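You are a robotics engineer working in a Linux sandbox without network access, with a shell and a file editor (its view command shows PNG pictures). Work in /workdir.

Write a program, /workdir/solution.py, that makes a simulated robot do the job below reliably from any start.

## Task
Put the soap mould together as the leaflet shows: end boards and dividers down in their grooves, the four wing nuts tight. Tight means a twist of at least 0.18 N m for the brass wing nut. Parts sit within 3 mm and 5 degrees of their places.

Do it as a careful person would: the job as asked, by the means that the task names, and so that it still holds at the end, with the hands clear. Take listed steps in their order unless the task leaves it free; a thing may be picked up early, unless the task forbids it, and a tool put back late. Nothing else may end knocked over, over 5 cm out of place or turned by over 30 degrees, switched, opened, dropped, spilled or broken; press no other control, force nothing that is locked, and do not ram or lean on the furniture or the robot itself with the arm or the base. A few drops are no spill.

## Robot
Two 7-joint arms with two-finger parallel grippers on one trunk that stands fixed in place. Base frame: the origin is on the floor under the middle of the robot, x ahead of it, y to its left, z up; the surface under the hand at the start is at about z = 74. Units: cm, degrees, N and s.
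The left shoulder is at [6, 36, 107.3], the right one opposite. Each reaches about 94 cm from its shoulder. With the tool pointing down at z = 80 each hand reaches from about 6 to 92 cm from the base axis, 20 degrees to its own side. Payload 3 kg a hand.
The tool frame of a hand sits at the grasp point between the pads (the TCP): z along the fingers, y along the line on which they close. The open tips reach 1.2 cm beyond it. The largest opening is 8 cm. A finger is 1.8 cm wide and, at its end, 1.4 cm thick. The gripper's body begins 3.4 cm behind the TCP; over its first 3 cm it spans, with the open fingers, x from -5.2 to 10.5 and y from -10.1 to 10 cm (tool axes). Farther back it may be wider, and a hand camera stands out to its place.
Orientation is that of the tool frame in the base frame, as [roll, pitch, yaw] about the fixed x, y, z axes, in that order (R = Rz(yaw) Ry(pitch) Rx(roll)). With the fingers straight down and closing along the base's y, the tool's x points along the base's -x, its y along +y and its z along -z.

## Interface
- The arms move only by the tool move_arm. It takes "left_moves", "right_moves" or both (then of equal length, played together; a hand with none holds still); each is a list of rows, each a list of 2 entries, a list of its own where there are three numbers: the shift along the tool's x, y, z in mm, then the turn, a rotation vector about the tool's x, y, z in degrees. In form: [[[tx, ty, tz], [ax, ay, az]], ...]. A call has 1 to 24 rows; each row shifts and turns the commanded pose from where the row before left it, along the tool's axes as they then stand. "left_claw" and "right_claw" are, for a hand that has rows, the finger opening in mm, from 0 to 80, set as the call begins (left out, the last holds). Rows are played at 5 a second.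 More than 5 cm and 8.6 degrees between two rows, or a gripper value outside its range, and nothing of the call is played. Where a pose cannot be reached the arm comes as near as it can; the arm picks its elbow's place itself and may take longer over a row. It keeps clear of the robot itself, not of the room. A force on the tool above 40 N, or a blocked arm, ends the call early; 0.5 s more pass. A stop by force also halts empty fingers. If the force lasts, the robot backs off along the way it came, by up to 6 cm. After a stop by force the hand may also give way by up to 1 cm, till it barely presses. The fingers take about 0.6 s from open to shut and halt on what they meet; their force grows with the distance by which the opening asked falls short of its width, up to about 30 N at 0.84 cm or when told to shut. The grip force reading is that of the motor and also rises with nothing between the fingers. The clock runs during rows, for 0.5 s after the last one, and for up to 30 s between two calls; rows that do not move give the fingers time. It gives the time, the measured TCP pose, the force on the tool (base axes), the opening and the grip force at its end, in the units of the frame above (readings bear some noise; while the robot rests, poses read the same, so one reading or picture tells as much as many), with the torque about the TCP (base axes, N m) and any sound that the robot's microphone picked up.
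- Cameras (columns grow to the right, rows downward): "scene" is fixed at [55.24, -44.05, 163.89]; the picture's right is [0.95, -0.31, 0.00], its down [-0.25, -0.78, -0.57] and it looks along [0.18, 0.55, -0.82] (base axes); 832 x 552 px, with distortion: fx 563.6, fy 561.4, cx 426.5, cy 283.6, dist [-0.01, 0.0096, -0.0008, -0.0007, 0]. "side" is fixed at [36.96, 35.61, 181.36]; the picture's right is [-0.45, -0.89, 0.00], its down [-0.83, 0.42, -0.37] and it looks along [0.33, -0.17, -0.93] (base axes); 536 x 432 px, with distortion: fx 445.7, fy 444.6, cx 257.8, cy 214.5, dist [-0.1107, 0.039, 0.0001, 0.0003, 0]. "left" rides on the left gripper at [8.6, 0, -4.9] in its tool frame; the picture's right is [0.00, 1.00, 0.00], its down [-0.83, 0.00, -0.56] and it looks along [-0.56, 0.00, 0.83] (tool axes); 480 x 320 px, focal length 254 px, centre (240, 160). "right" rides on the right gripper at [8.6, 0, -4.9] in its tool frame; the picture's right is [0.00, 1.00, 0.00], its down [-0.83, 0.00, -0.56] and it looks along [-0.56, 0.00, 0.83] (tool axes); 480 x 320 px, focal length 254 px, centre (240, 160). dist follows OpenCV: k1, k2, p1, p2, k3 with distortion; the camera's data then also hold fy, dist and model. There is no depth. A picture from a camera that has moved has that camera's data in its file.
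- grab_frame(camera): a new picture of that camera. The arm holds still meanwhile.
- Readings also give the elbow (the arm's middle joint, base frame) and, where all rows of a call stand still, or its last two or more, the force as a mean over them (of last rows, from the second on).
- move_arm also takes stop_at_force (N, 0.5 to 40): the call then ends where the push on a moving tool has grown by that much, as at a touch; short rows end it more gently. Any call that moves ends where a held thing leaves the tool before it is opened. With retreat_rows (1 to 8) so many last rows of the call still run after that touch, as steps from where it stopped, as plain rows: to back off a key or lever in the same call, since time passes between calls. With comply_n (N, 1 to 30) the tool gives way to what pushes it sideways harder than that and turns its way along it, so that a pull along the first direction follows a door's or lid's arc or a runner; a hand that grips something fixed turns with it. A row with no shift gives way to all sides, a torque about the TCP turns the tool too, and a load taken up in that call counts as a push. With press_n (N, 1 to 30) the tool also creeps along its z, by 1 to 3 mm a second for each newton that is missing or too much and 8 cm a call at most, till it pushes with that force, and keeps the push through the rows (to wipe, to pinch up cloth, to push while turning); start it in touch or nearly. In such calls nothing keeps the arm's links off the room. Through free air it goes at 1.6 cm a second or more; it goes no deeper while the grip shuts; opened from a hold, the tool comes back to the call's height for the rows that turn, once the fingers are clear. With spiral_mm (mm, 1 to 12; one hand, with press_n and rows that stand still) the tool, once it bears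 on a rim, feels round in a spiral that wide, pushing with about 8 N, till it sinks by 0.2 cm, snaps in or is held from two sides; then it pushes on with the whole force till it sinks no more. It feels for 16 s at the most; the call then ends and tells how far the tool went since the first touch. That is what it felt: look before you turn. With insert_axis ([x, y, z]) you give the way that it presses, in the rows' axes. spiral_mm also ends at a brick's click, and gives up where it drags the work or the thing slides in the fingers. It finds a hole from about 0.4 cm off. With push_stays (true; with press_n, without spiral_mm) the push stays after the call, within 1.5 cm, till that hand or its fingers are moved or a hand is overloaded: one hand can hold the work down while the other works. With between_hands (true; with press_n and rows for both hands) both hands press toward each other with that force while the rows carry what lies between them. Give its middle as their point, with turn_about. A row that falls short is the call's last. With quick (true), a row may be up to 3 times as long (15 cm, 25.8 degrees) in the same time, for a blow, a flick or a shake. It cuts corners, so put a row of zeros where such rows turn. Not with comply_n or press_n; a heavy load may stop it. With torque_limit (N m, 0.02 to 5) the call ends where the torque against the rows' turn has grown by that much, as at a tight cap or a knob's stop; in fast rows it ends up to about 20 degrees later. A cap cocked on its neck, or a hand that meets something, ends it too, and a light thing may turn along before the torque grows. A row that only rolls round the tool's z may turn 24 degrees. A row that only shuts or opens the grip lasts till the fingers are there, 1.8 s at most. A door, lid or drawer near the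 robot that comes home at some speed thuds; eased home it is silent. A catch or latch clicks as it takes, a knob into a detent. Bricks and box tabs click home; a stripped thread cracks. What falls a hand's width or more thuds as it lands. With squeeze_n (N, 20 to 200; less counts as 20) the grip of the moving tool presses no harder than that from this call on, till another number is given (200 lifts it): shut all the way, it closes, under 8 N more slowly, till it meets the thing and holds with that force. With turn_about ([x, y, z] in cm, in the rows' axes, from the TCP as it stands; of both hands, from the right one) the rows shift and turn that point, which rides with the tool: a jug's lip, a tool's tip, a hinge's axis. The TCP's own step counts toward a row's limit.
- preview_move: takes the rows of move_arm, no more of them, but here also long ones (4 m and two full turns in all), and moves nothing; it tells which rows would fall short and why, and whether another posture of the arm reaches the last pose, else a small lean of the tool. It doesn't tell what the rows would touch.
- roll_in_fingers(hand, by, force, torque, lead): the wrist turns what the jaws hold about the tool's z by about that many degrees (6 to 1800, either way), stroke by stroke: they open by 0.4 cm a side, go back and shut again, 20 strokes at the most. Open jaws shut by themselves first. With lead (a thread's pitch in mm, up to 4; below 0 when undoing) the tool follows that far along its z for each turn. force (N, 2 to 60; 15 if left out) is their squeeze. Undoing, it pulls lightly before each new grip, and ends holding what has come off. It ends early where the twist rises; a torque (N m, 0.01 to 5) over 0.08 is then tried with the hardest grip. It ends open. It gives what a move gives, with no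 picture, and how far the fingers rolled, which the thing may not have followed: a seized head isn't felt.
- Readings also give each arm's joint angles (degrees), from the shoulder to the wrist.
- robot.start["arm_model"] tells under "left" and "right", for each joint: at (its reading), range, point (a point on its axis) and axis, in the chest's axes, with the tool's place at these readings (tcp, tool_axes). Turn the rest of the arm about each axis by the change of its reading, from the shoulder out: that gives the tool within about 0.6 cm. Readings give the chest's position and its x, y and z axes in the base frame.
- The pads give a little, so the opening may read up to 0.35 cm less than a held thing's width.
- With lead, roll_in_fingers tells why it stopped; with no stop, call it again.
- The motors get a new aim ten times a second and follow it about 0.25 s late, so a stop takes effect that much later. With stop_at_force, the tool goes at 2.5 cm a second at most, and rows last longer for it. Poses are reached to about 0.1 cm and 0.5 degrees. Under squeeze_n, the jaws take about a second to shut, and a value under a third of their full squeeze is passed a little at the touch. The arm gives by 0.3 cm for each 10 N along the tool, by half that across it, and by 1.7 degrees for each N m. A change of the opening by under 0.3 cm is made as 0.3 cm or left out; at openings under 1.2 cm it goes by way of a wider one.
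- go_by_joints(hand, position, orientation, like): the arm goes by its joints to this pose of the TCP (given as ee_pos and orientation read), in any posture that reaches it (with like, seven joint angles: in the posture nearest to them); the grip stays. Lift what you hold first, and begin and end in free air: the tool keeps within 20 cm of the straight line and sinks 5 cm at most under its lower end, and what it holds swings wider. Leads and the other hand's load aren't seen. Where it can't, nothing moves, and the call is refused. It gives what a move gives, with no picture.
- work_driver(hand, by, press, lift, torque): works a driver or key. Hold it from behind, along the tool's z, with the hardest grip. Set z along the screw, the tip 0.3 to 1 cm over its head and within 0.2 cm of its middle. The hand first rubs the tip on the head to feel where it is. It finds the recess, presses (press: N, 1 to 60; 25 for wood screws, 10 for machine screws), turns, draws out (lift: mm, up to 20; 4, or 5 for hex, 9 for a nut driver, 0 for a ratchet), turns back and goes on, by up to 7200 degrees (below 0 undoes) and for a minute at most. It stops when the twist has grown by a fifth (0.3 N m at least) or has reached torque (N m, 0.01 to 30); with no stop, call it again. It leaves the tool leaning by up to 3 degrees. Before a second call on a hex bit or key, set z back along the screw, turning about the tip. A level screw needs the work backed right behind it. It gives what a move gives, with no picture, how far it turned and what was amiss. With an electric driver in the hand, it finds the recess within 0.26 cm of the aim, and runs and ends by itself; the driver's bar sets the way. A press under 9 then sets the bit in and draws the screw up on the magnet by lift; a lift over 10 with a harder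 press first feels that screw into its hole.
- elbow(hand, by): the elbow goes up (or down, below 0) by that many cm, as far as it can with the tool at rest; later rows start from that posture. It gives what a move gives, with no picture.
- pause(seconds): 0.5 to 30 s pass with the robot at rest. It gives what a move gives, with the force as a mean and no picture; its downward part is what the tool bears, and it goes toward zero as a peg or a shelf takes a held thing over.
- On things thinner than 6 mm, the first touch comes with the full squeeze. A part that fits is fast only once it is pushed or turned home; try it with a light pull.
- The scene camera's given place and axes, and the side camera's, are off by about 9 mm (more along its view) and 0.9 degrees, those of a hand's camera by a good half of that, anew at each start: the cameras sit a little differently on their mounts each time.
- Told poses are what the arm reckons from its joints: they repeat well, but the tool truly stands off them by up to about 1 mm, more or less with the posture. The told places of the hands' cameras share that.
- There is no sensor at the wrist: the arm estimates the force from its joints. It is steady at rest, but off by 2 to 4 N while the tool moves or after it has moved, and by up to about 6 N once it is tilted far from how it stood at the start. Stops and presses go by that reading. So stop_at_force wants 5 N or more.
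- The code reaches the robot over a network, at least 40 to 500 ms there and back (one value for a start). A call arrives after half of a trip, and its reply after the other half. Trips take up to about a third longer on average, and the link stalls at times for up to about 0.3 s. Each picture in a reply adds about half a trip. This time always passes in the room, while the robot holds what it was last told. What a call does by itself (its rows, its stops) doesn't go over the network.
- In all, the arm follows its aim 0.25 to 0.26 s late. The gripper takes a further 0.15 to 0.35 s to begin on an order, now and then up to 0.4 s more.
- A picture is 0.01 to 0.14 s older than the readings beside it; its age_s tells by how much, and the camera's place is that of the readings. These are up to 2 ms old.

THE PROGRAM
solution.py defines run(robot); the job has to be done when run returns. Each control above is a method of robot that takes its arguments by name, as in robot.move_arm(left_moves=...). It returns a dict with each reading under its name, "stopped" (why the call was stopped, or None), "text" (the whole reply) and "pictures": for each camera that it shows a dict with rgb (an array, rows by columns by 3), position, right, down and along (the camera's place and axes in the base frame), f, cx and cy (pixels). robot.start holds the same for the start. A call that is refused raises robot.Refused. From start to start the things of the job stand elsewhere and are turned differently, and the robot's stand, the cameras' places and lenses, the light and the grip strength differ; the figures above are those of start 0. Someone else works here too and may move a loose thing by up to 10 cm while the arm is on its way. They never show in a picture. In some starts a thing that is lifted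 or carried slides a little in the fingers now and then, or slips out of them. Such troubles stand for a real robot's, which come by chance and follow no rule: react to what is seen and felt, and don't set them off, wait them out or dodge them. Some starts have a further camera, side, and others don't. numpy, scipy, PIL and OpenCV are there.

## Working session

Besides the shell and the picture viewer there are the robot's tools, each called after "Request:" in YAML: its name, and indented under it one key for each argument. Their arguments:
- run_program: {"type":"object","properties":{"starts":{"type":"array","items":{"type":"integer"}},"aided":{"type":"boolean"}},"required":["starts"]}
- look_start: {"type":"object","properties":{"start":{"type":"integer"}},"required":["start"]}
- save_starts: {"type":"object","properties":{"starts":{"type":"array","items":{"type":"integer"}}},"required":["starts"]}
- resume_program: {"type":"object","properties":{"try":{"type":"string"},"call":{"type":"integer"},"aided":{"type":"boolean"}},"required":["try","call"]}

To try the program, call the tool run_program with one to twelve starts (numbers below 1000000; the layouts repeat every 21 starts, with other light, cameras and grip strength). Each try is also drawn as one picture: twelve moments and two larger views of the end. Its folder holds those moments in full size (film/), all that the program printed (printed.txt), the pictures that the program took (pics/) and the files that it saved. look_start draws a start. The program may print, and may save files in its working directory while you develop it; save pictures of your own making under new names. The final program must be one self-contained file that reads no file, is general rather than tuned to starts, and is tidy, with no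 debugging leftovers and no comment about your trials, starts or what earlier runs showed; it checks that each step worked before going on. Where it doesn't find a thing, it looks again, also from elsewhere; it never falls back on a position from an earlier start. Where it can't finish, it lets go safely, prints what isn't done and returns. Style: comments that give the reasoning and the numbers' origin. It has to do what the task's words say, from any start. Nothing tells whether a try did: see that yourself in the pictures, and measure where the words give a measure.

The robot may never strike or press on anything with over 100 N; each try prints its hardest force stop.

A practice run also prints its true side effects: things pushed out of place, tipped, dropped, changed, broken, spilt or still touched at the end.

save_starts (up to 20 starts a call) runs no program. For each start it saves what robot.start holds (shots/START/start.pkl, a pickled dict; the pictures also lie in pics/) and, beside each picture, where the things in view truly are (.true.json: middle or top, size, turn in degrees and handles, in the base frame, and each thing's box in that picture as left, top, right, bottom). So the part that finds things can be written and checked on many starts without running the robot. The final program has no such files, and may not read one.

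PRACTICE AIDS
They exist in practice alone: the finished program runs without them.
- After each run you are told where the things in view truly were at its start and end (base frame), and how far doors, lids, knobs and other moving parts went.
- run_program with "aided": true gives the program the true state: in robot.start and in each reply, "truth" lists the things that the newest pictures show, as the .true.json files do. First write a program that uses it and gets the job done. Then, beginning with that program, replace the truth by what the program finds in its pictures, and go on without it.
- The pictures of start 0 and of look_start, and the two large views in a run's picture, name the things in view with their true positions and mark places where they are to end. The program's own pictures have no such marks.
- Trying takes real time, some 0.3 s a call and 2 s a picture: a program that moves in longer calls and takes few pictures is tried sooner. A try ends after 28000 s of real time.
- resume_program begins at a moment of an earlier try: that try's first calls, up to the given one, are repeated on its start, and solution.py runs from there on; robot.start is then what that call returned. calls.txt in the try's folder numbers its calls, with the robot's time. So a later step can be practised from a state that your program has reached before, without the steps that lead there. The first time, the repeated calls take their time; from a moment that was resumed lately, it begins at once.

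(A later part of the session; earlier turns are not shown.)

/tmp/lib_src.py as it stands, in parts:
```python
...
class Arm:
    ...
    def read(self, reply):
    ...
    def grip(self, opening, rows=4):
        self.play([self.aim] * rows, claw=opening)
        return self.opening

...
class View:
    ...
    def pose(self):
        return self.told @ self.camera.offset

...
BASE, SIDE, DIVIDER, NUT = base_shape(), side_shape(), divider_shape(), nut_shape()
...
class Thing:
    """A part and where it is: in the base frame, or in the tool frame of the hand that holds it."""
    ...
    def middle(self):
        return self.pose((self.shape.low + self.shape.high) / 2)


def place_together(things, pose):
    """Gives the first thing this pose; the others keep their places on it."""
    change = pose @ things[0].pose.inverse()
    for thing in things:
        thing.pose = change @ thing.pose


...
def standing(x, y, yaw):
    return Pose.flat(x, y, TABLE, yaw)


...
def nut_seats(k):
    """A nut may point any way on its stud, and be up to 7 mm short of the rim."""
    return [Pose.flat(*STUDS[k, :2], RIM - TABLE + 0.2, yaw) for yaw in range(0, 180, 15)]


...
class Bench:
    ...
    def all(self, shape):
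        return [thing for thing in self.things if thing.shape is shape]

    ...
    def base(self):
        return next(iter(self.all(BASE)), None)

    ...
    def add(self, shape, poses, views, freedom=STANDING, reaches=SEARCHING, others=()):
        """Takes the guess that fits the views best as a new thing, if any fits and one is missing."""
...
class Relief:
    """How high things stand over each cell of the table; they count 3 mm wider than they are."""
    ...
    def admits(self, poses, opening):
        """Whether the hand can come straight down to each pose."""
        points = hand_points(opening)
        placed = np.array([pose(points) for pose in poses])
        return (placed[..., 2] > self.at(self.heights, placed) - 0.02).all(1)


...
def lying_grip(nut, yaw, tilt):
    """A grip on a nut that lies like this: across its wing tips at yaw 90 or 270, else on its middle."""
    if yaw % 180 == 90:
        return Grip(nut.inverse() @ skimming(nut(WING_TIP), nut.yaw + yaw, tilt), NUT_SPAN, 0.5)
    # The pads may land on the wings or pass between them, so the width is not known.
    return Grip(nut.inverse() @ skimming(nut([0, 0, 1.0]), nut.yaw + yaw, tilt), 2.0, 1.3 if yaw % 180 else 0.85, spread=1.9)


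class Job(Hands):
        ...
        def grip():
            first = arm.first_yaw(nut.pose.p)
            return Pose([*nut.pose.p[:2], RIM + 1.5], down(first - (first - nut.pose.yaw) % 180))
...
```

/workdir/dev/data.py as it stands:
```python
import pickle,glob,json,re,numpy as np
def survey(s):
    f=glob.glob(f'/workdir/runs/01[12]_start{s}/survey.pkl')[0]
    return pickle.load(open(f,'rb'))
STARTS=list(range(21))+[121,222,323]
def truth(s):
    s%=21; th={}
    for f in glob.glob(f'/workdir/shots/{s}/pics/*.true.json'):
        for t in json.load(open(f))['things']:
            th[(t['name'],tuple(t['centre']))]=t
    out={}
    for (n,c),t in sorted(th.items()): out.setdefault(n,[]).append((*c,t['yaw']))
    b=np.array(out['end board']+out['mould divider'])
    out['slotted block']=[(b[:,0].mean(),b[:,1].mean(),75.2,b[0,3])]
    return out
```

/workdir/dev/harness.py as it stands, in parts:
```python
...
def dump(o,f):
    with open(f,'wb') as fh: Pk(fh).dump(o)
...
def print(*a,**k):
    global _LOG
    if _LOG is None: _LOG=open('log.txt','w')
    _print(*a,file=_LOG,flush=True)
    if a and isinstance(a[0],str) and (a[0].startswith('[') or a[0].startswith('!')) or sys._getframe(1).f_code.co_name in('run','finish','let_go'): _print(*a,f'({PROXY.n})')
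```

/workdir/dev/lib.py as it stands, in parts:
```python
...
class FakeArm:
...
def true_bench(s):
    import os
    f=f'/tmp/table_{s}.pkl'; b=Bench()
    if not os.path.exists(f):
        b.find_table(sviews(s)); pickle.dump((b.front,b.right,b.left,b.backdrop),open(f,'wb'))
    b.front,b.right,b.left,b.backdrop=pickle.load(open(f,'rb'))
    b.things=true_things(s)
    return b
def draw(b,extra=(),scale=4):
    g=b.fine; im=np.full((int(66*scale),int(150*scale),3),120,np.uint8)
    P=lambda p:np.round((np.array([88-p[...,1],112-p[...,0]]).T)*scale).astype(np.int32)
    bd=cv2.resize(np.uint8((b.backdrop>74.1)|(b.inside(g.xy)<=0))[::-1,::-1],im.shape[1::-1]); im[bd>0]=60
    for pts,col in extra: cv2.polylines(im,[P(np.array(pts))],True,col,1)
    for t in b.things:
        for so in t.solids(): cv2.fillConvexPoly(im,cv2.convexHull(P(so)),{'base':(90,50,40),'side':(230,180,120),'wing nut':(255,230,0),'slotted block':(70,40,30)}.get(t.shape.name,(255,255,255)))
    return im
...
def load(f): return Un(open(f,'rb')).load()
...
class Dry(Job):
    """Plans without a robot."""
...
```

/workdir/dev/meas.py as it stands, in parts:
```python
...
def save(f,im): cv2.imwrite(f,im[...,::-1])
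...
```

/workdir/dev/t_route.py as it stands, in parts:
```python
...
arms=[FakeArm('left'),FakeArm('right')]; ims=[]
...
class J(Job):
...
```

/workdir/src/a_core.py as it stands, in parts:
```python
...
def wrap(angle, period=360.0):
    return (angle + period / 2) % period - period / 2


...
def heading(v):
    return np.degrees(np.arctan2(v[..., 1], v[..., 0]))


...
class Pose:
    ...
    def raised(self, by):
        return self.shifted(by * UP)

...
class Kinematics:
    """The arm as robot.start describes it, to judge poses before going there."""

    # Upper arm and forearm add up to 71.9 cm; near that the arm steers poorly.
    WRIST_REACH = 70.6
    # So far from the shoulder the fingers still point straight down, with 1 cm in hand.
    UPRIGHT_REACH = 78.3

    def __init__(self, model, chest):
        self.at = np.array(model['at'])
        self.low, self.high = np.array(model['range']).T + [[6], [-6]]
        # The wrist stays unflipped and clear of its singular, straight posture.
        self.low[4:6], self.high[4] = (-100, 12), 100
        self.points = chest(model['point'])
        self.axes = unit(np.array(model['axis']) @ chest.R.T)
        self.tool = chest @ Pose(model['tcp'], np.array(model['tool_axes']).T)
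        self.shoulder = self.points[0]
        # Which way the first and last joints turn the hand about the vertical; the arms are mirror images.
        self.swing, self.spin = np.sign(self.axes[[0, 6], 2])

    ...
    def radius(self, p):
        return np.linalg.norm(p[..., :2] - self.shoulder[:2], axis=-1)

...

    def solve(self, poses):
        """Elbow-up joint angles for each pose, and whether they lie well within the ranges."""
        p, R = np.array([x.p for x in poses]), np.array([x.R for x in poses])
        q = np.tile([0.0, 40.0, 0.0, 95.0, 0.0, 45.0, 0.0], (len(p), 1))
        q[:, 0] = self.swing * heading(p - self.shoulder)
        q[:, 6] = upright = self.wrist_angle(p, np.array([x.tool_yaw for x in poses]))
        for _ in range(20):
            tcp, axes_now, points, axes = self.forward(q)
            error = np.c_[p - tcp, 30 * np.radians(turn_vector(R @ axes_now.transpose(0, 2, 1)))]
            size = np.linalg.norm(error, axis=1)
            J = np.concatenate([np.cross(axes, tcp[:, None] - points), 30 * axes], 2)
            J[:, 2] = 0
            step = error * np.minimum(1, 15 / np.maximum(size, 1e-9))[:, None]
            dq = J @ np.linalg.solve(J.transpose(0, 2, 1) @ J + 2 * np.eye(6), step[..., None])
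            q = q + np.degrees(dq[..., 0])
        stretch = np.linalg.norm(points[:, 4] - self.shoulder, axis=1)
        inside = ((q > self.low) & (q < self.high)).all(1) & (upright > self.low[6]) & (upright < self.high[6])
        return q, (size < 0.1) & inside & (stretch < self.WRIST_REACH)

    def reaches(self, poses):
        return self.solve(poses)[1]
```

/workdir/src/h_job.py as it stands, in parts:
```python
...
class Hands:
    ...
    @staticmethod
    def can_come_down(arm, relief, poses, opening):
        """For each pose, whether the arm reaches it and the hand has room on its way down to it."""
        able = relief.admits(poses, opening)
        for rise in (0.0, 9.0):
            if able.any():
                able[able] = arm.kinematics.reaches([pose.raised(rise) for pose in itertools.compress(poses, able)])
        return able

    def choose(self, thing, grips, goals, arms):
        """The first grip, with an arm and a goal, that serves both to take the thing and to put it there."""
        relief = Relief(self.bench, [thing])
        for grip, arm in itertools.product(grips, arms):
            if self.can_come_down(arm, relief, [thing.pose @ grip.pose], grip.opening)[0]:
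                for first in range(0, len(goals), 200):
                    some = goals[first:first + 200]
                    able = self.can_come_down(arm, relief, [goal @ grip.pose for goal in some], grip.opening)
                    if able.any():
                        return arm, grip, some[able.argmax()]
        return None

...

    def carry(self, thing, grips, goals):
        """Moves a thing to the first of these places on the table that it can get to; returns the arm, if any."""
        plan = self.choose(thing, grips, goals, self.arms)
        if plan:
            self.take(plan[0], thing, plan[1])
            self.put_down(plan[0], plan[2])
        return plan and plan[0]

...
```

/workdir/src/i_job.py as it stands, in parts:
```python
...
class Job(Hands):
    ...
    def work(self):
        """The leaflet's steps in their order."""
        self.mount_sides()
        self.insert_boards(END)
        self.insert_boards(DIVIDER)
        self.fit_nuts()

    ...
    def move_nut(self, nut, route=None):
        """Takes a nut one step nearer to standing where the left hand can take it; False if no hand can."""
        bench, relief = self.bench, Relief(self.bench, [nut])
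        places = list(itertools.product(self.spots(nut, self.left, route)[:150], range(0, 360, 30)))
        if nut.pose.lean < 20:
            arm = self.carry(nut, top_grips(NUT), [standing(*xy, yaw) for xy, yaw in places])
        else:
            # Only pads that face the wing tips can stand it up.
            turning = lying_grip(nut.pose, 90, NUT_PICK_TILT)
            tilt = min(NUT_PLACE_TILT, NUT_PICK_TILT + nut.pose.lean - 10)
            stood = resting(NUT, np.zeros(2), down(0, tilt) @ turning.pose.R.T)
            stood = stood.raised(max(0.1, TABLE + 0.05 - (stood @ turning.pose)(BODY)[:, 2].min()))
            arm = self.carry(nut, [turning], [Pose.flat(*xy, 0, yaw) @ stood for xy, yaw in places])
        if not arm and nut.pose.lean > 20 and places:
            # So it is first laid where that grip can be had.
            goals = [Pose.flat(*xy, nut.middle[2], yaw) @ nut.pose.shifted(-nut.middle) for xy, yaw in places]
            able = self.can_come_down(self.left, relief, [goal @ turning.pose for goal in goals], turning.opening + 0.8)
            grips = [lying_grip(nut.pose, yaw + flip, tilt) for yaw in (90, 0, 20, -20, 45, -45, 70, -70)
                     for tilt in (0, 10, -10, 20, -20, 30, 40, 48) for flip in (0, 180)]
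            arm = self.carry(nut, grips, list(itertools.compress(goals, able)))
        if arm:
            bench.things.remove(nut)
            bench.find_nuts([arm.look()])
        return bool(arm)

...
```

```bash
cd /workdir && cat src/f_bench.py; cat dev/harness.py; cat dev/x2.py; cat dev/build.sh; cat dev/lib.py 2>/dev/null || ls dev
```

```text
# ---------------------------------------------------------------- what stands where
# The share of met edges is 0.8 or more for a part that is there, and mostly under 0.5 for a wrong guess.
FOUND = 0.62
HALF_TURN = Pose.flat(0, 0, 0, 180)
PARTS = {BASE: 1, BLOCK: 1, SIDE: 2, END: 2, DIVIDER: 4, NUT: 4}
STUDS = np.array([[x, y, STUD_HEIGHT] for x in (-STUD_X, STUD_X) for y in (-STUD_Y, STUD_Y)])


def standing(x, y, yaw):
    return Pose.flat(x, y, TABLE, yaw)


def side_seat(k):
    """In the base's frame; the grooves face inward."""
    return Pose.flat(0, (-STUD_Y, STUD_Y)[k], BASE_SIZE[2], 180 * k)


def board_seat(k):
    return Pose([GROOVE_X[k], 0, BASE_SIZE[2]])


def nut_seats(k):
    """A nut may point any way on its stud, and be up to 7 mm short of the rim."""
    return [Pose.flat(*STUDS[k, :2], RIM - TABLE + 0.2, yaw) for yaw in range(0, 180, 15)]


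def slot(k):
    return Pose([SLOT_X[k], 0, SLOT_FLOOR])


def circle_points(radius):
    return np.insert(circle(0, 0, radius), 2, 0, axis=1)


class Bench:
    """The table and the things on it."""

    def __init__(self):
        self.coarse, self.fine = Grid(0.5), Grid(0.2)
        self.things = []
        self.front = self.right = self.left = self.backdrop = None

    def all(self, shape):
        return [thing for thing in self.things if thing.shape is shape]

    def loose(self, shape):
        return [thing for thing in self.all(shape) if thing.seat is None]

    def seated(self, shape):
        return {thing.seat: thing for thing in self.all(shape) if thing.seat is not None}

    def missing(self, shape):
        return PARTS[shape] - len(self.all(shape))

    def at(self, pose):
        return any(np.linalg.norm(thing.pose.p - pose.p) < 1.5 for thing in self.things)

    @property
    def base(self):
        return next(iter(self.all(BASE)), None)

    @property
    def block(self):
        return next(iter(self.all(BLOCK)), None)

    @property
    def state(self):
        """The base's x, y and yaw."""
        return np.append(self.base.pose.p[:2], self.base.pose.yaw)

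    def scene(self, holder=None):
        return [t for t in self.things if t.holder in (None, holder)]

    def mould(self):
        """The base and what has been put on it."""
        return [self.base] + [t for t in self.things if t.seat is not None]

    def rack(self):
        """The block and the boards that are still in it."""
        return self.all(BLOCK) + [t for t in self.things if t.racked]

    def inside(self, xy):
        """How far a place lies inside the table's edges."""
        x, y = xy[..., 0], xy[..., 1]
        return np.minimum.reduce([x - self.front, y - self.right, self.left - y])

    def find_table(self, views):
        """Its edges, where the grey top gives way to the orange floor, and the things along its back."""
        grid = self.fine
        filled = evidence(views, 'filled', TABLE, grid)
        xs, ys = grid.xy[:, 0, 0], grid.xy[0, :, 1]
        bare_rows = np.median(filled[:, np.abs(ys - 5) < 45], axis=1) < -0.5
        self.front = xs[bare_rows.argmax()]
        strip = filled[(xs > self.front + 3) & (xs < self.front + 18)]
        bare_columns = ndimage.binary_opening(np.percentile(strip, 30, axis=0) < -0.8, np.ones(10))
        self.right, self.left = ys[bare_columns][[0, -1]]
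        # The leaflet leans back by 30 degrees from its white lower edge; the job's parts end at about x = 90.
        white = ndimage.binary_opening(evidence(views, 'board top', TABLE, grid) > 0, np.ones((3, 30)))
        behind = np.maximum.accumulate(white & (grid.xy[..., 0] > 88), axis=0)
        behind = ndimage.binary_dilation(behind, np.ones((5, 15))) | (grid.xy[..., 0] > 106)
        self.backdrop = TABLE + np.minimum(behind * 1.5 + behind.cumsum(0) * grid.cell / np.tan(np.radians(30)), 28)

    def places(self, views, material, z, shape, place, yaws, count):
        """Where a shape may be, going by where its material shows at height z."""
        grid = self.coarse if shape.high[0] > 10 else self.fine
        seen = evidence(views, material, z, grid, self.scene())
        # A side may stand out over the table's edge by a little.
        seen = np.where(self.inside(grid.xy) > (-3.0 if shape is SIDE else 0.0), seen, np.float32(0))
        found = candidates(shape.corners, place, seen, grid, 1.0 if shape is NUT else 1.5, yaws, count)
        return [pose for score, pose in found if score > 0.25]

    def add(self, shape, poses, views, freedom=STANDING, reaches=SEARCHING, others=()):
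        """Takes the guess that fits the views best as a new thing, if any fits and one is missing."""
        if not self.missing(shape):
            return None
        things = [Thing(shape, pose) for pose in poses]
        shares = [fit([thing], views, self.scene() + list(others), freedom, reaches) for thing in things]
        best = things[np.argmax(shares)]
        print('  add', shape.name, best.middle, np.round(shares, 2))
        if max(shares) < FOUND or any(np.linalg.norm(t.middle - best.middle) < 1.5 for t in self.things):
            return None
        self.things.append(best)
        return best

    def locate_base(self, views, last):
        """The base's pose, the same way round as its last one, and the seats that have a side on them."""
        def guesses():
            yield from [last] if last else []
            for z in (TABLE + 1, RIM - 2):
                yield from self.places(views, 'filled', z, BASE, standing, np.arange(0, 180, 2), 3)
        for pose in guesses():
            if last and abs(wrap(pose.yaw - last.yaw)) > 90:
                pose = pose @ HALF_TURN
            choices = ([], [0], [1], [0, 1]) if last else ([],)
            groups = [[Thing(BASE, pose)] + [Thing(SIDE, pose @ side_seat(k)) for k in seats] for seats in choices]
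            shares = [fit(group, views, self.things, reaches=SEARCHING) for group in groups]
            print('  base', pose.p, np.round(shares, 2))
            if max(shares) > FOUND:
                return groups[np.argmax(shares)][0].pose, choices[np.argmax(shares)]
        raise Failed('the base was not found')

    def follow_mould(self, views, holder):
        """Finds the mould again while a hand holds a part."""
        known, last = self.things, self.base.pose
        self.things = [thing for thing in known if thing.holder == holder]
        try:
            pose, _ = self.locate_base(views, last)
        finally:
            self.things = known
        place_together(self.mould(), pose)

    def find_block(self, views, last):
        """The light tops of its boards give it away; with few of them left, its own outline does."""
        def boards(pose):
            return [Thing(shape, pose @ slot(k)) for k, shape in enumerate(BOARDS)]

        def guesses():
            yield from [last] if last else []
            seen = evidence(views, 'board top', TABLE + SLOT_FLOOR + END_SIZE[2], self.fine, self.scene())
            seen[self.inside(self.fine.xy) <= 0] = 0
            solids = [board.solids()[0] for board in boards(Pose())]
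            yield from (pose for _, pose in candidates(solids, standing, seen, self.fine, 1.5, np.arange(0, 180, 3), 3))
            yield from self.places(views, 'filled', TABLE + 1.5, BLOCK, standing, np.arange(0, 180, 2), 5)
        for pose in guesses():
            if block := self.add(BLOCK, [pose], views, others=boards(pose)):
                every = boards(block.pose)
                for board in every:
                    others = [b for b in every if b is not board and not self.at(b.pose)]
                    if found := self.add(board.shape, [board.pose], views, IN_SLOT, SEARCHING[1:], others):
                        found.racked = True
                return

    def find_seated(self, views, shape, seats):
        """Parts of this shape in their seats, given in the base's frame by their numbers."""
        for k, poses in seats.items():
            thing = self.add(shape, [self.base.pose @ pose for pose in poses], views, SEATED, SEARCHING[2:])
            if thing and self.sits(thing, k):
                thing.seat = k

    def sits(self, thing, k, within=0.28):
        """Whether a part is down in that seat; the task allows 3 mm. A nut need only be on its stud."""
        place = self.base.pose.inverse() @ thing.pose
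        if thing.shape is NUT:
            return np.linalg.norm(place.p[:2] - STUDS[k, :2]) < 0.4 and place.lean < 8
        seat = side_seat(k) if thing.shape is SIDE else board_seat(k)
        return np.linalg.norm(place.p - seat.p) < within and place.lean < 2.5

    def find_all(self, views):
        """Works out afresh where every part is, whatever has happened to it."""
        last_base, last_block = (thing and thing.pose for thing in (self.base, self.block))
        known, self.things = self.things, []
        if self.front is None:
            self.find_table(views)
        try:
            pose, seats = self.locate_base(views, last_base)
        except Failed:
            self.things = known
            raise
        self.things.append(Thing(BASE, pose))
        self.find_seated(views, SIDE, {k: [side_seat(k)] for k in seats})
        if len(self.mould()) == 3:
            for shape in (DIVIDER, END):
                self.find_seated(views, shape, {k: [board_seat(k)] for k in range(6) if BOARDS[k] is shape})
            brass = [coverage(views, 'brass', pose(stud + circle_points(0.6))) for stud in STUDS]
            print('  brass', brass)
            self.find_seated(views, NUT, {k: nut_seats(k) for k in range(4) if brass[k] > 0.2})
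        self.find_block(views, last_block)
        if self.missing(SIDE):
            for pose in self.places(views, 'beech top', TABLE + SIDE_SIZE[2], SIDE, standing, np.arange(0, 180, 1.5), 4):
                self.add(SIDE, [pose, pose @ HALF_TURN], views)
        self.find_nuts(views)

    def find_nuts(self, views):
        if self.missing(NUT):
            for pose in self.places(views, 'brass', TABLE + 0.6, NUT, lying_nut, np.arange(0, 360, 12), 8):
                x, y, _ = Thing(NUT, pose).middle
                self.add(NUT, [lying_nut(x, y, pose.yaw, rest) for rest in NUT_RESTS] + [standing(x, y, pose.yaw)], views)


# ================= dev harness
import pickle,sys,os,time,io
np.set_printoptions(precision=2,suppress=True,linewidth=200)
class Proxy:
    def __init__(s,robot,n=0): s.r=robot; s.n=n; s.start=robot.start; s.Refused=robot.Refused; s.clock=0; s.truth={}
    def __getattr__(s,k):
        f=getattr(s.r,k)
        def g(**kw):
            s.n+=1; out=f(**kw); s.clock=out.get('clock',s.clock); s.last=out
            if k=='move_arm': s.lastmove=out
            return out
        return g
SHAPES=dict(BASE=BASE,SIDE=SIDE,END=END,DIVIDER=DIVIDER,NUT=NUT,BLOCK=BLOCK)
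class Pk(pickle.Pickler):
    def persistent_id(s,o):
        if isinstance(o,Proxy): return 'robot'
        if isinstance(o,Shape): return [k for k,v in SHAPES.items() if v is o][0]
        if isinstance(o,type) and globals().get(o.__name__) is o and o.__module__==__name__: return 'class:'+o.__name__
        if isinstance(o,Grid): return 'grid:%r'%o.cell
class Un(pickle.Unpickler):
    def persistent_load(s,i):
        if i=='robot': return PROXY
        if i.startswith('class:'): return globals()[i[6:]]
        if i.startswith('grid:'): return Grid(float(i[5:]))
        return SHAPES[i]
def dump(o,f):
    with open(f,'wb') as fh: Pk(fh).dump(o)
def load(f): return Un(open(f,'rb')).load()
def checkpoint(job,tag=''):
    dump((job,PROXY.n),f'state_{PROXY.n}.pkl'); print(f'[checkpoint {PROXY.n} t={PROXY.clock}] {tag}')
def begin(robot,state=None):
    global PROXY
    PROXY=Proxy(robot)
    if state:
        job,PROXY.n=load(state); return job
    return Job(PROXY)
import traceback
VERBOSE=True; OVERLAY=True; DUMP=True
def pstr(p): return f'{p.p} r{turn_vector(p.R if p.R[2,2]>-0.3 else p.R@np.diag([-1.,1,-1]))}'
_play=Arm.play
def play(self,poses,claw=None,**o):
    ok=_play(self,poses,claw,**o)
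    if VERBOSE: print(f'{PROXY.n} t{PROXY.clock} {self.name[0]} {sys._getframe(1).f_code.co_name}<{sys._getframe(2).f_code.co_name} n{len(poses)} p{self.pose.p} e{self.pose.p-poses[-1].p} F{self.force} Tz{self.torque[2]} o{self.opening} q{self.joints.round().astype(int).tolist()}'.replace(', ',',')+(f' STOP {self.stopped[:70]}' if self.stopped else '')+''.join(' SOUND '+l for l in PROXY.lastmove['text'].split('\n') if 'sound' in l.lower() or 'hear' in l.lower()))
    if ok and self.pose.gap(poses[-1])[0]>0.7: print('SHORT',self.joints,PROXY.lastmove['text'][:700])
    return ok
Arm.play=play
_fit=fit
def fit(things,views,scene,freedom=STANDING,reaches=TRACKING):
    if len(views)==1 and DUMP:
        v=views[0]; v2=object.__new__(View); v2.__dict__={k:x for k,x in v.__dict__.items() if k not in('colours','materials','clear','dbg')}
        v2.rgb=None; blob=io.BytesIO(); Pk(blob).dump((things,v2,scene,freedom,reaches))
        if not hasattr(v,'saved'): v.saved=PROXY.n; v.count=0; cv2.imwrite(f'v_{v.saved:04d}.png',v.rgb[...,::-1])
        open(f'v_{v.saved:04d}_{v.count}.pkl','wb').write(blob.getvalue()); v.count+=1
    before=things[0].pose; sh=_fit(things,views,scene,freedom,reaches); t=things[0]
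    if len(views)==1:
        if VERBOSE: print(f'    fit {t.shape.name}{"+%d"%(len(things)-1) if len(things)>1 else ""} {"held" if t.holder else ""} share {sh:.2f} {pstr(t.pose)} d{t.pose.p-before.p} {turn_vector(t.pose.R@before.R.T)}')
        if OVERLAY:
            v=views[0]
            if not hasattr(v,'dbg'): v.dbg=cv2.resize(v.rgb,None,fx=2,fy=2,interpolation=cv2.INTER_CUBIC); v.num=PROXY.n
            for th in things:
                i,o,g=edge_offsets(v,th,[x for x in scene if x not in things]+things,0.2)
                for p,oo in zip(v.project(th.seen_from(v)(th.shape.points[i])),o):
                    cv2.circle(v.dbg,tuple(np.round((p+.5)*2-.5).astype(int)),1,(0,255,0) if abs(oo)<1.5 else (255,0,255),-1)
            cv2.imwrite(f'fit_{v.num:04d}.jpg',v.dbg[...,::-1])
    return sh
_find_all=Bench.find_all
def find_all(self,views):
    strip=[]
    for v in views:
        v2=object.__new__(View); v2.__dict__={k:x for k,x in v.__dict__.items() if k not in('colours','materials','clear','dbg')}; strip.append(v2)
    dump((strip,self),f'survey_{PROXY.n}.pkl'); t0=time.process_time()
    try: _find_all(self,views)
    finally: print(f'survey {PROXY.n} took {time.process_time()-t0:.1f}',[(t.shape.name,t.seat,t.middle.round(1).tolist()) for t in self.things])
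Bench.find_all=find_all
def _wrap(name):
    f=getattr(Job,name)
    def g(self,*a,**k):
        print(f'== {name} {PROXY.n} t={PROXY.clock}',[x.shape.name if isinstance(x,Thing) else x.name if isinstance(x,(Arm,Shape)) else x for x in a if isinstance(x,(Thing,Arm,int,Shape))])
        if name in('mount_sides','insert_boards','fit_nuts','survey') and PROXY.n>5: dump((self,PROXY.n),f'state_{PROXY.n}.pkl')
        return f(self,*a,**k)
    setattr(Job,name,g)
for _n in 'survey slide find_mould mount_sides insert_boards fit_nuts take insert move_nut start_thread screw_down let_go'.split(): _wrap(_n)
_print=print; _LOG=None
def print(*a,**k):
    global _LOG
    if _LOG is None: _LOG=open('log.txt','w')
    _print(*a,file=_LOG,flush=True)
    if a and isinstance(a[0],str) and (a[0].startswith('[') or a[0].startswith('!')) or sys._getframe(1).f_code.co_name in('run','finish','let_go'): _print(*a,f'({PROXY.n})')
def run(robot):
    job=begin(robot)
    try: job.finish()
    except Exception: print(traceback.format_exc()[-500:])
#!/bin/bash
# build.sh main.py : dev build; prints go to log.txt in the run folder
cd /workdir; cat src/*.py dev/harness.py $1 > solution.py; python3 -m py_compile solution.py
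import glob,sys,time,pickle
sys.path.insert(0,'/workdir/dev')
_src=''.join(open(f).read() for f in sorted(glob.glob('/workdir/src/*.py')))
open('/tmp/lib_src.py','w').write(_src)
exec(compile(_src,'/tmp/lib_src.py','exec'))
from data import *
np.set_printoptions(precision=3,suppress=True,linewidth=160)
from PIL import Image
cals=pickle.load(open('/workdir/dev/cals.pkl','rb'))
def cam(s,h):
    c=Camera(); p,R,w=cals[s,h]; c.offset=Pose(p,R); c.white=w; c.seated=True; return c
def sviews(s):
    d=survey(s); out=[]
    for h in('left','right'):
        c=cam(s,h); out+=[View(p,c,o) for p,o in d[h]]
    return out
def true_things(s):
    T=truth(s); o=[]
    x,y,z,a=T['mould base'][0]; o.append(Thing(BASE,Pose.flat(x,y,TABLE,a)))
    for x,y,z,a in T['mould side']: o.append(Thing(SIDE,Pose.flat(x,y,TABLE,a)))
    x,y,z,a=T['slotted block'][0]; o.append(Thing(BLOCK,Pose.flat(x,y,TABLE,a)))
    for x,y,z,a in T['end board']: o.append(Thing(END,Pose.flat(x,y,TABLE+.8,a)))
    for x,y,z,a in T['mould divider']: o.append(Thing(DIVIDER,Pose.flat(x,y,TABLE+.8,a)))
    for x,y,z,a in T['brass wing nut']: o.append(Thing(NUT,lying_nut(x,y,a)))
    return o
class FakeArm:
    def __init__(s,name):
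        d=survey(0)['start']; s.name=name; s.load=None
        s.kinematics=Kinematics(d['arm_model'][name],Pose(d['chest position'],np.array(d['chest axes']).T))
def true_bench(s):
    import os
    f=f'/tmp/table_{s}.pkl'; b=Bench()
    if not os.path.exists(f):
        b.find_table(sviews(s)); pickle.dump((b.front,b.right,b.left,b.backdrop),open(f,'wb'))
    b.front,b.right,b.left,b.backdrop=pickle.load(open(f,'rb'))
    b.things=true_things(s)
    return b
def draw(b,extra=(),scale=4):
    g=b.fine; im=np.full((int(66*scale),int(150*scale),3),120,np.uint8)
    P=lambda p:np.round((np.array([88-p[...,1],112-p[...,0]]).T)*scale).astype(np.int32)
    bd=cv2.resize(np.uint8((b.backdrop>74.1)|(b.inside(g.xy)<=0))[::-1,::-1],im.shape[1::-1]); im[bd>0]=60
    for pts,col in extra: cv2.polylines(im,[P(np.array(pts))],True,col,1)
    for t in b.things:
        for so in t.solids(): cv2.fillConvexPoly(im,cv2.convexHull(P(so)),{'base':(90,50,40),'side':(230,180,120),'wing nut':(255,230,0),'slotted block':(70,40,30)}.get(t.shape.name,(255,255,255)))
    return im
SHAPES=dict(BASE=BASE,SIDE=SIDE,END=END,DIVIDER=DIVIDER,NUT=NUT,BLOCK=BLOCK)
class Un(pickle.Unpickler):
    def persistent_load(s,i):
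        if i=='robot': return None
        if i.startswith('class:'): return globals()[i[6:]]
        if i.startswith('grid:'): return Grid(float(i[5:]))
        return SHAPES[i]
def load(f): return Un(open(f,'rb')).load()
def replay(run,n,k=0):
    things,v,scene,freedom,reaches=load(f'/workdir/runs/{run}/v_{n:04d}_{k}.pkl')
    v.rgb=cv2.imread(f'/workdir/runs/{run}/v_{n:04d}.png')[...,::-1].copy()
    return things,v,scene,freedom,reaches
def overlay(v,things,scene,z=3,reach=0.2):
    im=cv2.resize(v.rgb,None,fx=z,fy=z,interpolation=cv2.INTER_CUBIC)
    for th in things:
        i,o,g=edge_offsets(v,th,[x for x in scene if x not in things]+things,reach)
        for p,oo in zip(v.project(th.seen_from(v)(th.shape.points[i])),o):
            cv2.circle(im,tuple(np.round((p+.5)*z-.5).astype(int)),1,(0,255,0) if abs(oo)<1.5 else (255,0,255),-1)
    return im
def pstr(p): return f'{p.p} r{turn_vector(p.R if p.R[2,2]>-0.3 else p.R@np.diag([-1.,1,-1]))}'
class Dry(Job):
    """Plans without a robot."""
    def __init__(s,b): s.bench=b; s.arms=s.left,s.right=[FakeArm('left'),FakeArm('right')]; s.tight=set()
def assemble(b,x,y,yaw,boards=True):
    b.base.pose=standing(x,y,yaw)
    for k,t in enumerate(b.all(SIDE)): t.seat=k; t.pose=b.base.pose@side_seat(k)
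    if boards:
        for k,t in list(zip((0,5),b.all(END)))+list(zip((1,2,3,4),b.all(DIVIDER))): t.seat=k; t.pose=b.base.pose@board_seat(k)
    return b
```

```bash
cd /workdir && python3 - <<'E'
import re
def sub(f,a,b):
    s=open(f).read(); assert s.count(a)==1,(f,a,s.count(a)); open(f,'w').write(s.replace(a,b))
sub('src/a_core.py','''    # Upper arm and forearm add up to 71.9 cm; near that the arm steers poorly.
    WRIST_REACH = 70.6
''','''    # Upper arm and forearm add up to 71.9 cm; near that the arm steers poorly.
    EASY_REACH, UTMOST_REACH = 70.6, 71.6
''')
sub('src/a_core.py','''        # The wrist stays unflipped and clear of its singular, straight posture.
        self.low[4:6], self.high[4] = (-100, 12), 100
''','''        # The wrist stays unflipped.
        self.low[4], self.high[4] = -100, 100
''')
sub('src/a_core.py','''    def solve(self, poses):
        """Elbow-up joint angles for each pose, and whether they lie well within the ranges."""''','''    def solve(self, poses):
        """Elbow-up joint angles for each pose and the wrist's distance from the shoulder, infinite out of range."""''')
sub('src/a_core.py','''        return q, (size < 0.1) & inside & (stretch < self.WRIST_REACH)

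    def reaches(self, poses):
        return self.solve(poses)[1]
''','''        return q, np.where((size < 0.1) & inside, stretch, np.inf)

    def reaches(self, poses, strained=False):
        """Unless strained, the elbow and the wrist both keep a bend."""
        q, stretch = self.solve(poses)
        return stretch < self.UTMOST_REACH if strained else (stretch < self.EASY_REACH) & (q[:, 5] > 12)
''')
sub('src/h_job.py','''    def can_come_down(arm, relief, poses, opening):''','''    def can_come_down(arm, relief, poses, opening, strained=False):''')
sub('src/h_job.py','''                able[able] = arm.kinematics.reaches([pose.raised(rise) for pose in itertools.compress(poses, able)])''','''                some = [pose.raised(rise) for pose in itertools.compress(poses, able)]
                able[able] = arm.kinematics.reaches(some, strained)''')
sub('src/h_job.py','''    def choose(self, thing, grips, goals, arms):''','''    def choose(self, thing, grips, goals, arms, strained=False):''')
sub('src/h_job.py','''[thing.pose @ grip.pose], grip.opening)[0]:
                for first''','''[thing.pose @ grip.pose], grip.opening, strained)[0]:
                for first''')
sub('src/h_job.py','''    def carry(self, thing, grips, goals):''','''    def carry(self, thing, grips, goals, strained=False):''')
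sub('src/h_job.py','''self.choose(thing, grips, goals, self.arms)
        if plan''','''self.choose(thing, grips, goals, self.arms, strained)
        if plan''')
E
cat dev/t_route.py | head -40; dev/py <<'E'
for s in (0,13,7,11,17,20,3,6):
    b=true_bench(s); J=Dry(b)
    for nut in b.all(NUT):
        rs=[a.kinematics.radius(nut.middle) for a in J.arms]
        if min(rs)<85.5: continue
        a=J.arms[int(np.argmin(rs))]; az=heading(nut.middle-a.kinematics.shoulder)
        print(s,a.name,nut.middle,round(min(rs),1),'rel yaw',round(wrap(az+180-nut.pose.yaw)))
        for tilt in (35,40,45,50,55):
            g=lying_grip(nut.pose,wrap(az+180-nut.pose.yaw),tilt); q,st=a.kinematics.solve([nut.pose@g.pose])
            print('   ',tilt,st,q[0].round(),Relief(b,[nut]).admits([nut.pose@g.pose],g.opening))
E
```

```text
from lib import *
arms=[FakeArm('left'),FakeArm('right')]; ims=[]
R=np.c_[rectangle(-15,15,-6.6,6.6),np.zeros(4)]
class J(Job):
    def __init__(s,b): s.bench=b; s.arms=s.left,s.right=arms; s.tight=set(); s.ex=[]
    def slide(s,arm,things,grip,poses):
        if things[0].shape is SIDE:
            print('   fetch',grip.pose.p,np.linalg.norm(grip.pose.tool_lean).round(),poses[-1].p-poses[0].p); place_together(things,poses[-1]); return True
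        st=np.array([[*p.p[:2],p.yaw] for p in poses])
        print('   slide',arm.name,grip.width,np.linalg.norm(grip.pose.tool_lean).round(),len(st),st[0].round(1),st[-1].round(1),[g.min().round(1) for g in BaseRoute(s.bench,arms).gaps(st)])
        s.ex+=[(standing(*x)(R),(150,200,150)) for x in st[::3]]; place_together(things,poses[-1]); return True
    def clear_way(s,st):
        print('   nuts',[(d.min().round(1),d[-1].round(1)) for d in (base_distance(st,n.middle) for n in s.bench.loose(NUT)) if d.min()<3 or d[-1]<6])
    def take(s,arm,t,g): s.t=t; print('   take',arm.name,np.linalg.norm(g.pose.tool_lean).round())
    def insert(s,arm,k,seat,*a): s.t.seat=k; s.t.pose=s.bench.base.pose@seat
for s in map(int,sys.argv[1:]) if sys.argv[1:] else range(21):
    j=J(true_bench(s)); t0=time.time(); print(s); im0=draw(j.bench,[],3)
    try:
        j.mount_sides(); j.insert_boards(END); j.insert_boards(DIVIDER); j.bring_base_near(NUT)
    except Failed as e: print('   FAILED',e)
    print('   t',round(time.time()-t0,1))
    im=draw(j.bench,j.ex,3)//2+im0//2; cv2.putText(im,str(s),(3,15),0,.5,(255,255,255)); ims.append(im)
ims+=[ims[0]*0]*3
Image.fromarray(np.vstack([np.hstack(ims[i:i+3]) for i in range(0,len(ims)-3,3)])).save('/tmp/s.png')
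0 left [91.489 13.32  74.61 ] 88.5 rel yaw 137
    35 [inf] [  15.   91.    0.   27.    0.   27. -180.] [ True]
    40 [71.627] [  15.   87.    0.   37.    0.   16. -180.] [ True]
    45 [71.344] [  15.   86.    0.   42.    0.    7. -180.] [ True]
    50 [71.301] [  15.   88.    0.   42.    0.    0. -180.] [ True]
    55 [71.501] [  15.   91.    0.   39.    0.   -5. -180.] [False]
13 left [89.421  7.29  74.61 ] 88.2 rel yaw -83
    35 [71.937] [  19.   91.    0.   27.    0.   27. -180.] [False]
    40 [71.451] [  19.   86.    0.   40.    0.   14. -180.] [False]
    45 [71.169] [  19.   85.    0.   44.    0.    6. -180.] [ True]
    50 [71.128] [  19.   87.    0.   44.    0.   -1. -180.] [ True]
    55 [71.33] [  19.   90.    0.   42.   -0.   -6. -180.] [False]
7 left [90.412 14.38  74.61 ] 87.1 rel yaw -45
    35 [70.913] [  14.   81.    0.   46.   -0.   18. -180.] [ True]
    40 [70.408] [  14.   80.    0.   51.   -0.    9. -180.] [ True]
    45 [70.137] [  14.   81.    0.   53.   -0.    2. -180.] [ True]
    50 [70.106] [  14.   82.    0.   53.   -0.   -5. -180.] [ True]
    55 [70.32] [  14.   85.    0.   51.    0.  -11. -180.] [False]
11 right [87.404 -4.977 74.61 ] 87.1 rel yaw -150
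    35 [70.898] [  21.   81.    0.   46.   -0.   18. -180.] [ True]
    40 [70.394] [  21.   80.    0.   51.   -0.    9. -180.] [False]
    45 [70.122] [  21.   81.    0.   53.   -0.    2. -180.] [False]
    50 [70.091] [  21.   82.    0.   53.   -0.   -5. -180.] [False]
    55 [70.304] [  21.   85.    0.   51.    0.  -11. -180.] [False]
17 left [85.523  3.802 74.61 ] 85.8 rel yaw -118
    35 [69.629] [  22.   76.    0.   56.    0.   13. -180.] [False]
    40 [69.136] [  22.   76.    0.   59.    0.    5. -180.] [False]
    45 [68.877] [  22.   77.    0.   60.    0.   -2. -180.] [False]
    50 [68.859] [  22.   78.    0.   61.   -0.   -9. -180.] [False]
    55 [69.087] [  22.   81.    0.   59.   -0.  -15. -180.] [False]
17 right [87.177 -5.8   74.61 ] 86.6 rel yaw 111
    35 [70.386] [  20.   79.    0.   51.   -0.   16. -180.] [ True]
    40 [69.885] [  20.   78.    0.   54.   -0.    7. -180.] [False]
    45 [69.619] [  20.   79.    0.   56.   -0.    0. -180.] [False]
    50 [69.592] [  20.   80.    0.   56.    0.   -7. -180.] [False]
    55 [69.811] [  20.   83.    0.   55.    0.  -13. -180.] [False]
20 left [88.015  8.217 74.61 ] 86.6 rel yaw -158
    35 [70.384] [  19.   79.    0.   51.    0.   16. -180.] [False]
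    40 [69.884] [  19.   78.    0.   54.    0.    7. -180.] [ True]
    45 [69.618] [  19.   79.    0.   56.    0.    0. -180.] [ True]
    50 [69.593] [  19.   80.    0.   56.   -1.   -7. -179.] [ True]
    55 [69.812] [  19.   83.    0.   55.   -0.  -13. -180.] [False]
3 left [89.284 14.784 74.61 ] 85.9 rel yaw 30
    35 [69.742] [  14.   76.    0.   55.   -0.   14. -180.] [False]
    40 [69.248] [  14.   76.    0.   58.   -0.    6. -180.] [False]
    45 [68.988] [  14.   77.    0.   60.   -0.   -2. -180.] [False]
    50 [68.969] [  14.   79.    0.   60.    0.   -9. -180.] [False]
    55 [69.196] [  14.   81.    0.   59.    0.  -15. -180.] [False]
3 left [91.792 26.979 74.61 ] 86.3 rel yaw 14
    35 [70.054] [   6.   77.    0.   53.   -0.   15. -180.] [False]
    40 [69.557] [   6.   77.    0.   56.   -0.    6. -180.] [False]
    45 [69.294] [   6.   78.    0.   58.   -0.   -1. -180.] [False]
    50 [69.272] [   6.   79.    0.   58.    0.   -8. -180.] [False]
    55 [69.495] [   6.   82.    0.   57.    0.  -14. -180.] [False]
```

```bash
cd /workdir && cat > dev/t_nuts.py <<'E'
from lib import *
arms=[FakeArm('left'),FakeArm('right')]; ims=[]
class J(Job):
    def __init__(s,b): s.bench=b; s.arms=s.left,s.right=arms; s.tight=set(); s.log=[]; b.find_nuts=s.refind
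    def refind(s,v): s.bench.things.append(s.new)
    def slide(s,arm,things,grip,poses): place_together(things,poses[-1]); s.log.append('slide'); return True
    def take(s,arm,t,g): s.t=t; s.g=g; t.racked=False
    def insert(s,arm,k,seat,*a): s.t.seat=k; s.t.pose=s.bench.base.pose@seat
    def put_down(s,arm,goal):
        arm.look=lambda:None; t=s.t; q,st=arm.kinematics.solve([t.pose@s.g.pose])
        s.log.append(f"{arm.name[0]}{t.middle[:2].round().astype(int)}:t{np.linalg.norm((t.pose@s.g.pose).tool_lean):.0f},w{s.g.width},s{st[0]:.1f}"+('^' if goal.lean<60 else ''))
        s.new=Thing(NUT,standing(*goal.p[:2],goal.yaw) if goal.lean<60 else goal)
    def start_thread(s,arm,k): s.t.seat=k; s.t.pose=s.bench.base.pose@nut_seats(k)[0]; s.tight.add(k)
for s in map(int,sys.argv[1:]) if sys.argv[1:] else range(21):
    j=J(true_bench(s)); t0=time.time()
    try: j.work()
    except Failed as e: j.log.append('FAILED '+str(e)); ims.append(draw(j.bench,[],4)); pickle.dump([(t.shape.name,t.pose.p,t.pose.R) for t in j.bench.things],open(f'/tmp/stuck_{s}.pkl','wb'))
    print(s,round(time.time()-t0),' '.join(j.log),flush=True)
if ims: Image.fromarray(np.vstack(ims)).save('/tmp/s.png')
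E
python3 - <<'E'
def sub(f,a,b):
    s=open(f).read(); assert s.count(a)==1,(f,a,s.count(a)); open(f,'w').write(s.replace(a,b))
sub('src/i_job.py','''            arm = self.carry(nut, grips, list(itertools.compress(goals, able)))
''','''            goals = list(itertools.compress(goals, able))
            # The hand gets farthest when it leans by 45 degrees straight away from its shoulder.
            outward = [lying_grip(nut.pose, heading(nut.middle - hand.kinematics.shoulder) + 180 + yaw - nut.pose.yaw, tilt)
                       for yaw in (0, 10, -10) for tilt in (45, 40, 35, 50) for hand in self.arms]
            arm = self.carry(nut, grips, goals) or self.carry(nut, outward, goals, strained=True)
''')
E
cd dev && (python3 t_nuts.py 0 1 2 3 4 5 6 7 8 9 10 > /tmp/o1.txt 2>&1 & python3 t_nuts.py 11 12 13 14 15 16 17 18 19 20 > /tmp/o2.txt 2>&1; wait; cat /tmp/o1.txt /tmp/o2.txt)
```

```text
0 5 slide l[67 55]:t34,w3.8,s69.2^ l[77 34]:t0,w3.8,s62.7 l[83 40]:t0,w3.8,s69.3 l[91 13]:t45,w2.0,s71.3 l[78 16]:t34,w3.8,s67.7^ l[78 24]:t34,w3.8,s65.1^ l[70 36]:t34,w3.8,s69.4^
1 3 l[72 48]:t34,w3.8,s57.0^ l[77 34]:t34,w3.8,s66.6^ l[77  6]:t0,w2.0,s69.4 l[79 -4]:t20,w2.0,s70.1 l[64 30]:t34,w3.8,s53.0^ l[78 24]:t34,w3.8,s64.0^
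2 4 slide l[71 65]:t0,w3.8,s63.3 l[73 33]:t0,w3.8,s59.8 l[78  1]:t10,w3.8,s68.2 l[79 30]:t34,w3.8,s64.3^ l[60 32]:t0,w3.8,s47.0 l[68 32]:t34,w3.8,s66.6^ l[74 36]:t34,w3.8,s66.7^ l[60 32]:t34,w3.8,s52.9^
3 7 slide l[69 10]:t0,w2.0,s60.3 slide l[78 12]:t0,w2.0,s68.5 l[89 15]:t30,w2.0,s70.6 l[92 27]:t45,w2.0,s69.3 l[64 38]:t0,w3.8,s50.9 l[76 30]:t34,w3.8,s66.5^ l[68 32]:t34,w3.8,s54.6^ l[76 38]:t34,w3.8,s59.3^ l[66 38]:t34,w3.8,s61.7^
4 5 slide l[64 28]:t0,w3.8,s50.9 l[69 55]:t0,w3.8,s57.5 l[75 23]:t0,w3.8,s62.9 l[86 31]:t10,w3.8,s70.3 l[72 30]:t34,w3.8,s65.1^ l[64 32]:t0,w3.8,s51.0 l[78 26]:t0,w3.8,s64.8 l[74 36]:t34,w3.8,s70.5^ l[68 32]:t34,w3.8,s66.9^ l[76 28]:t34,w3.8,s68.9^
5 5 l[61 22]:t34,w3.8,s52.9^ l[68 25]:t0,w3.8,s55.5 slide l[75 23]:t20,w3.8,s70.3 l[88 18]:t30,w3.8,s69.2 l[80 30]:t34,w3.8,s67.7^ l[64 32]:t34,w3.8,s60.7^ l[72 32]:t34,w3.8,s69.6^
6 12 slide slide l[69 46]:t0,w3.8,s55.5 l[73 26]:t10,w3.8,s63.6 l[82 62]:t10,w3.8,s70.5 l[64 32]:t0,w3.8,s51.0 l[76 30]:t34,w3.8,s68.7^ l[70 34]:t0,w3.8,s56.7 l[78 36]:t34,w3.8,s69.2^ l[64 32]:t34,w3.8,s57.1^ FAILED no hand can take a wing nut
7 5 l[71 26]:t10,w3.8,s58.4 slide l[77 28]:t34,w3.8,s59.8^ l[87 27]:t10,w3.8,s70.3 l[90 14]:t45,w2.0,s70.1 l[62 34]:t34,w3.8,s56.2^ l[70 32]:t0,w3.8,s56.8 l[78 30]:t34,w3.8,s60.2^ l[64 32]:t34,w3.8,s62.2^
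8 7 l[77 35]:t0,w2.0,s63.5 slide slide l[62 17]:t0,w3.8,s51.5 l[66 23]:t0,w2.0,s53.7 l[68  6]:t10,w3.8,s61.1 slide l[77 51]:t0,w3.8,s65.1 l[66 44]:t0,w3.8,s53.3 l[60 40]:t0,w3.8,s47.1 l[74 44]:t34,w3.8,s57.5^ l[76 28]:t34,w3.8,s67.5^ l[68 32]:t34,w3.8,s65.5^ l[60 32]:t34,w3.8,s59.7^
9 5 l[84 23]:t10,w3.8,s68.7 slide l[61 22]:t0,w2.0,s49.6 l[68 -5]:t0,w3.8,s66.6 l[ 62 -12]:t0,w3.8,s65.6 slide l[71 49]:t34,w3.8,s61.2^ l[60 36]:t34,w3.8,s46.8^ l[66 44]:t34,w3.8,s59.3^ l[76 44]:t34,w3.8,s64.2^
10 4 slide l[61 26]:t0,w3.8,s48.9 l[76 40]:t0,w3.8,s62.9 l[84 33]:t0,w3.8,s69.8 l[91 25]:t40,w2.0,s70.1 l[74 30]:t34,w3.8,s57.5^ l[80 24]:t34,w3.8,s64.3^ l[60 32]:t34,w3.8,s58.3^ l[66 34]:t34,w3.8,s65.2^
11 17 l[59  5]:t0,w2.0,s53.5 slide l[76 22]:t0,w3.8,s62.9 l[89 23]:t20,w2.0,s70.5 l[60 38]:t34,w3.8,s54.3^ l[60 30]:t34,w3.8,s59.8^ l[68 30]:t34,w3.8,s67.7^ FAILED no hand can take a wing nut
12 5 l[72 18]:t0,w2.0,s60.6 slide l[77 19]:t0,w3.8,s65.1 l[83 20]:t10,w3.8,s69.2 l[83 29]:t0,w3.8,s69.4 l[64 48]:t34,w3.8,s50.7^ l[70 36]:t34,w3.8,s69.2^ l[76 32]:t34,w3.8,s65.8^ l[60 36]:t34,w3.8,s57.0^
13 7 l[64 21]:t0,w3.8,s52.6 l[70 10]:t20,w3.8,s64.4 slide l[79 29]:t0,w3.8,s66.0 l[89  7]:t45,w2.0,s71.2 l[78 18]:t10,w3.8,s68.6 l[60 42]:t34,w3.8,s53.8^ l[70 30]:t34,w3.8,s62.5^ l[60 30]:t34,w3.8,s57.4^ l[78 24]:t34,w3.8,s70.2^
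14 4 slide l[66 25]:t34,w3.8,s55.6^ l[80 20]:t34,w3.8,s67.2^ l[85 27]:t10,w3.8,s68.5 l[90 32]:t20,w2.0,s70.5 l[74 30]:t34,w3.8,s67.0^ l[60 32]:t34,w3.8,s57.6^
15 3 slide l[64 36]:t34,w3.8,s56.7^ l[71 28]:t0,w3.8,s58.3 l[77 22]:t0,w2.0,s64.5 l[90 29]:t34,w3.8,s69.5^ l[74 30]:t34,w3.8,s70.4^ l[80 24]:t34,w3.8,s65.6^
16 5 l[62 17]:t0,w3.8,s51.8 slide l[79 24]:t0,w3.8,s66.8 l[82 48]:t0,w3.8,s68.9 l[85 16]:t10,w3.8,s70.4 l[80 32]:t34,w3.8,s63.2^ l[72 34]:t34,w3.8,s68.7^ l[80 24]:t34,w3.8,s69.9^ l[60 36]:t34,w3.8,s54.3^
17 10 l[59 -1]:t0,w3.8,s57.1 r[63 18]:t34,w3.8,s64.2^ l[62 24]:t0,w3.8,s49.3^ slide l[86  4]:t34,w3.8,s70.4^ l[60 32]:t34,w3.8,s51.0^ r[87 -6]:t45,w2.0,s69.6 l[60 30]:t34,w3.8,s59.8^
18 5 l[72 21]:t30,w2.0,s63.6 slide slide l[57 42]:t0,w3.8,s43.3 l[66 27]:t34,w3.8,s57.7^ l[82 37]:t0,w2.0,s68.5 l[70 32]:t34,w3.8,s68.8^ l[76 28]:t34,w3.8,s62.2^ l[60 32]:t34,w3.8,s50.6^
19 4 l[71 47]:t0,w3.8,s57.6 l[81 20]:t0,w3.8,s68.3 l[84  3]:t40,w2.0,s69.8 l[90 51]:t40,w2.0,s70.3 l[74 32]:t34,w3.8,s69.8^ l[64 34]:t34,w3.8,s53.1^ l[68 40]:t34,w3.8,s67.4^ l[80 26]:t34,w3.8,s64.9^
20 5 slide l[80 28]:t0,w3.8,s66.6 l[84 17]:t10,w2.0,s69.4 l[88  8]:t45,w2.0,s69.6 l[88 25]:t20,w2.0,s69.6 l[70 30]:t0,w3.8,s57.0 l[80 24]:t34,w3.8,s65.6^ l[60 32]:t34,w3.8,s55.7^ l[78 30]:t34,w3.8,s62.3^ l[70 30]:t34,w3.8,s67.0^
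```

```bash
cd /workdir/dev && python3 t_nuts.py 6 11 | cut -c1-60; ../dev/py <<'E'
for s in (6,11):
    for n,p,R in pickle.load(open(f'/tmp/stuck_{s}.pkl','rb')):
        if n in('base','slotted block') or n=='wing nut' and p[2]<76: print(s,n,p,heading(R[:,0]))
E
```

```text
6 12 slide slide l[69 46]:t0,w3.8,s55.5 l[73 26]:t10,w3.8,s6
11 16 l[59  5]:t0,w2.0,s53.5 slide l[76 22]:t0,w3.8,s62.9 l[
6 base [63.826  4.051 74.   ] 88.76707613623732
6 slotted block [ 79.033 -21.8    74.   ] -66.99999999999999
6 wing nut [77.125 -3.817 75.027] 23.000000000000004
11 base [61.  3. 74.] -89.99999999999999
11 slotted block [ 82.067 -29.2    74.   ] -81.0
11 wing nut [87.55  -4.053 75.027] -9.0
```

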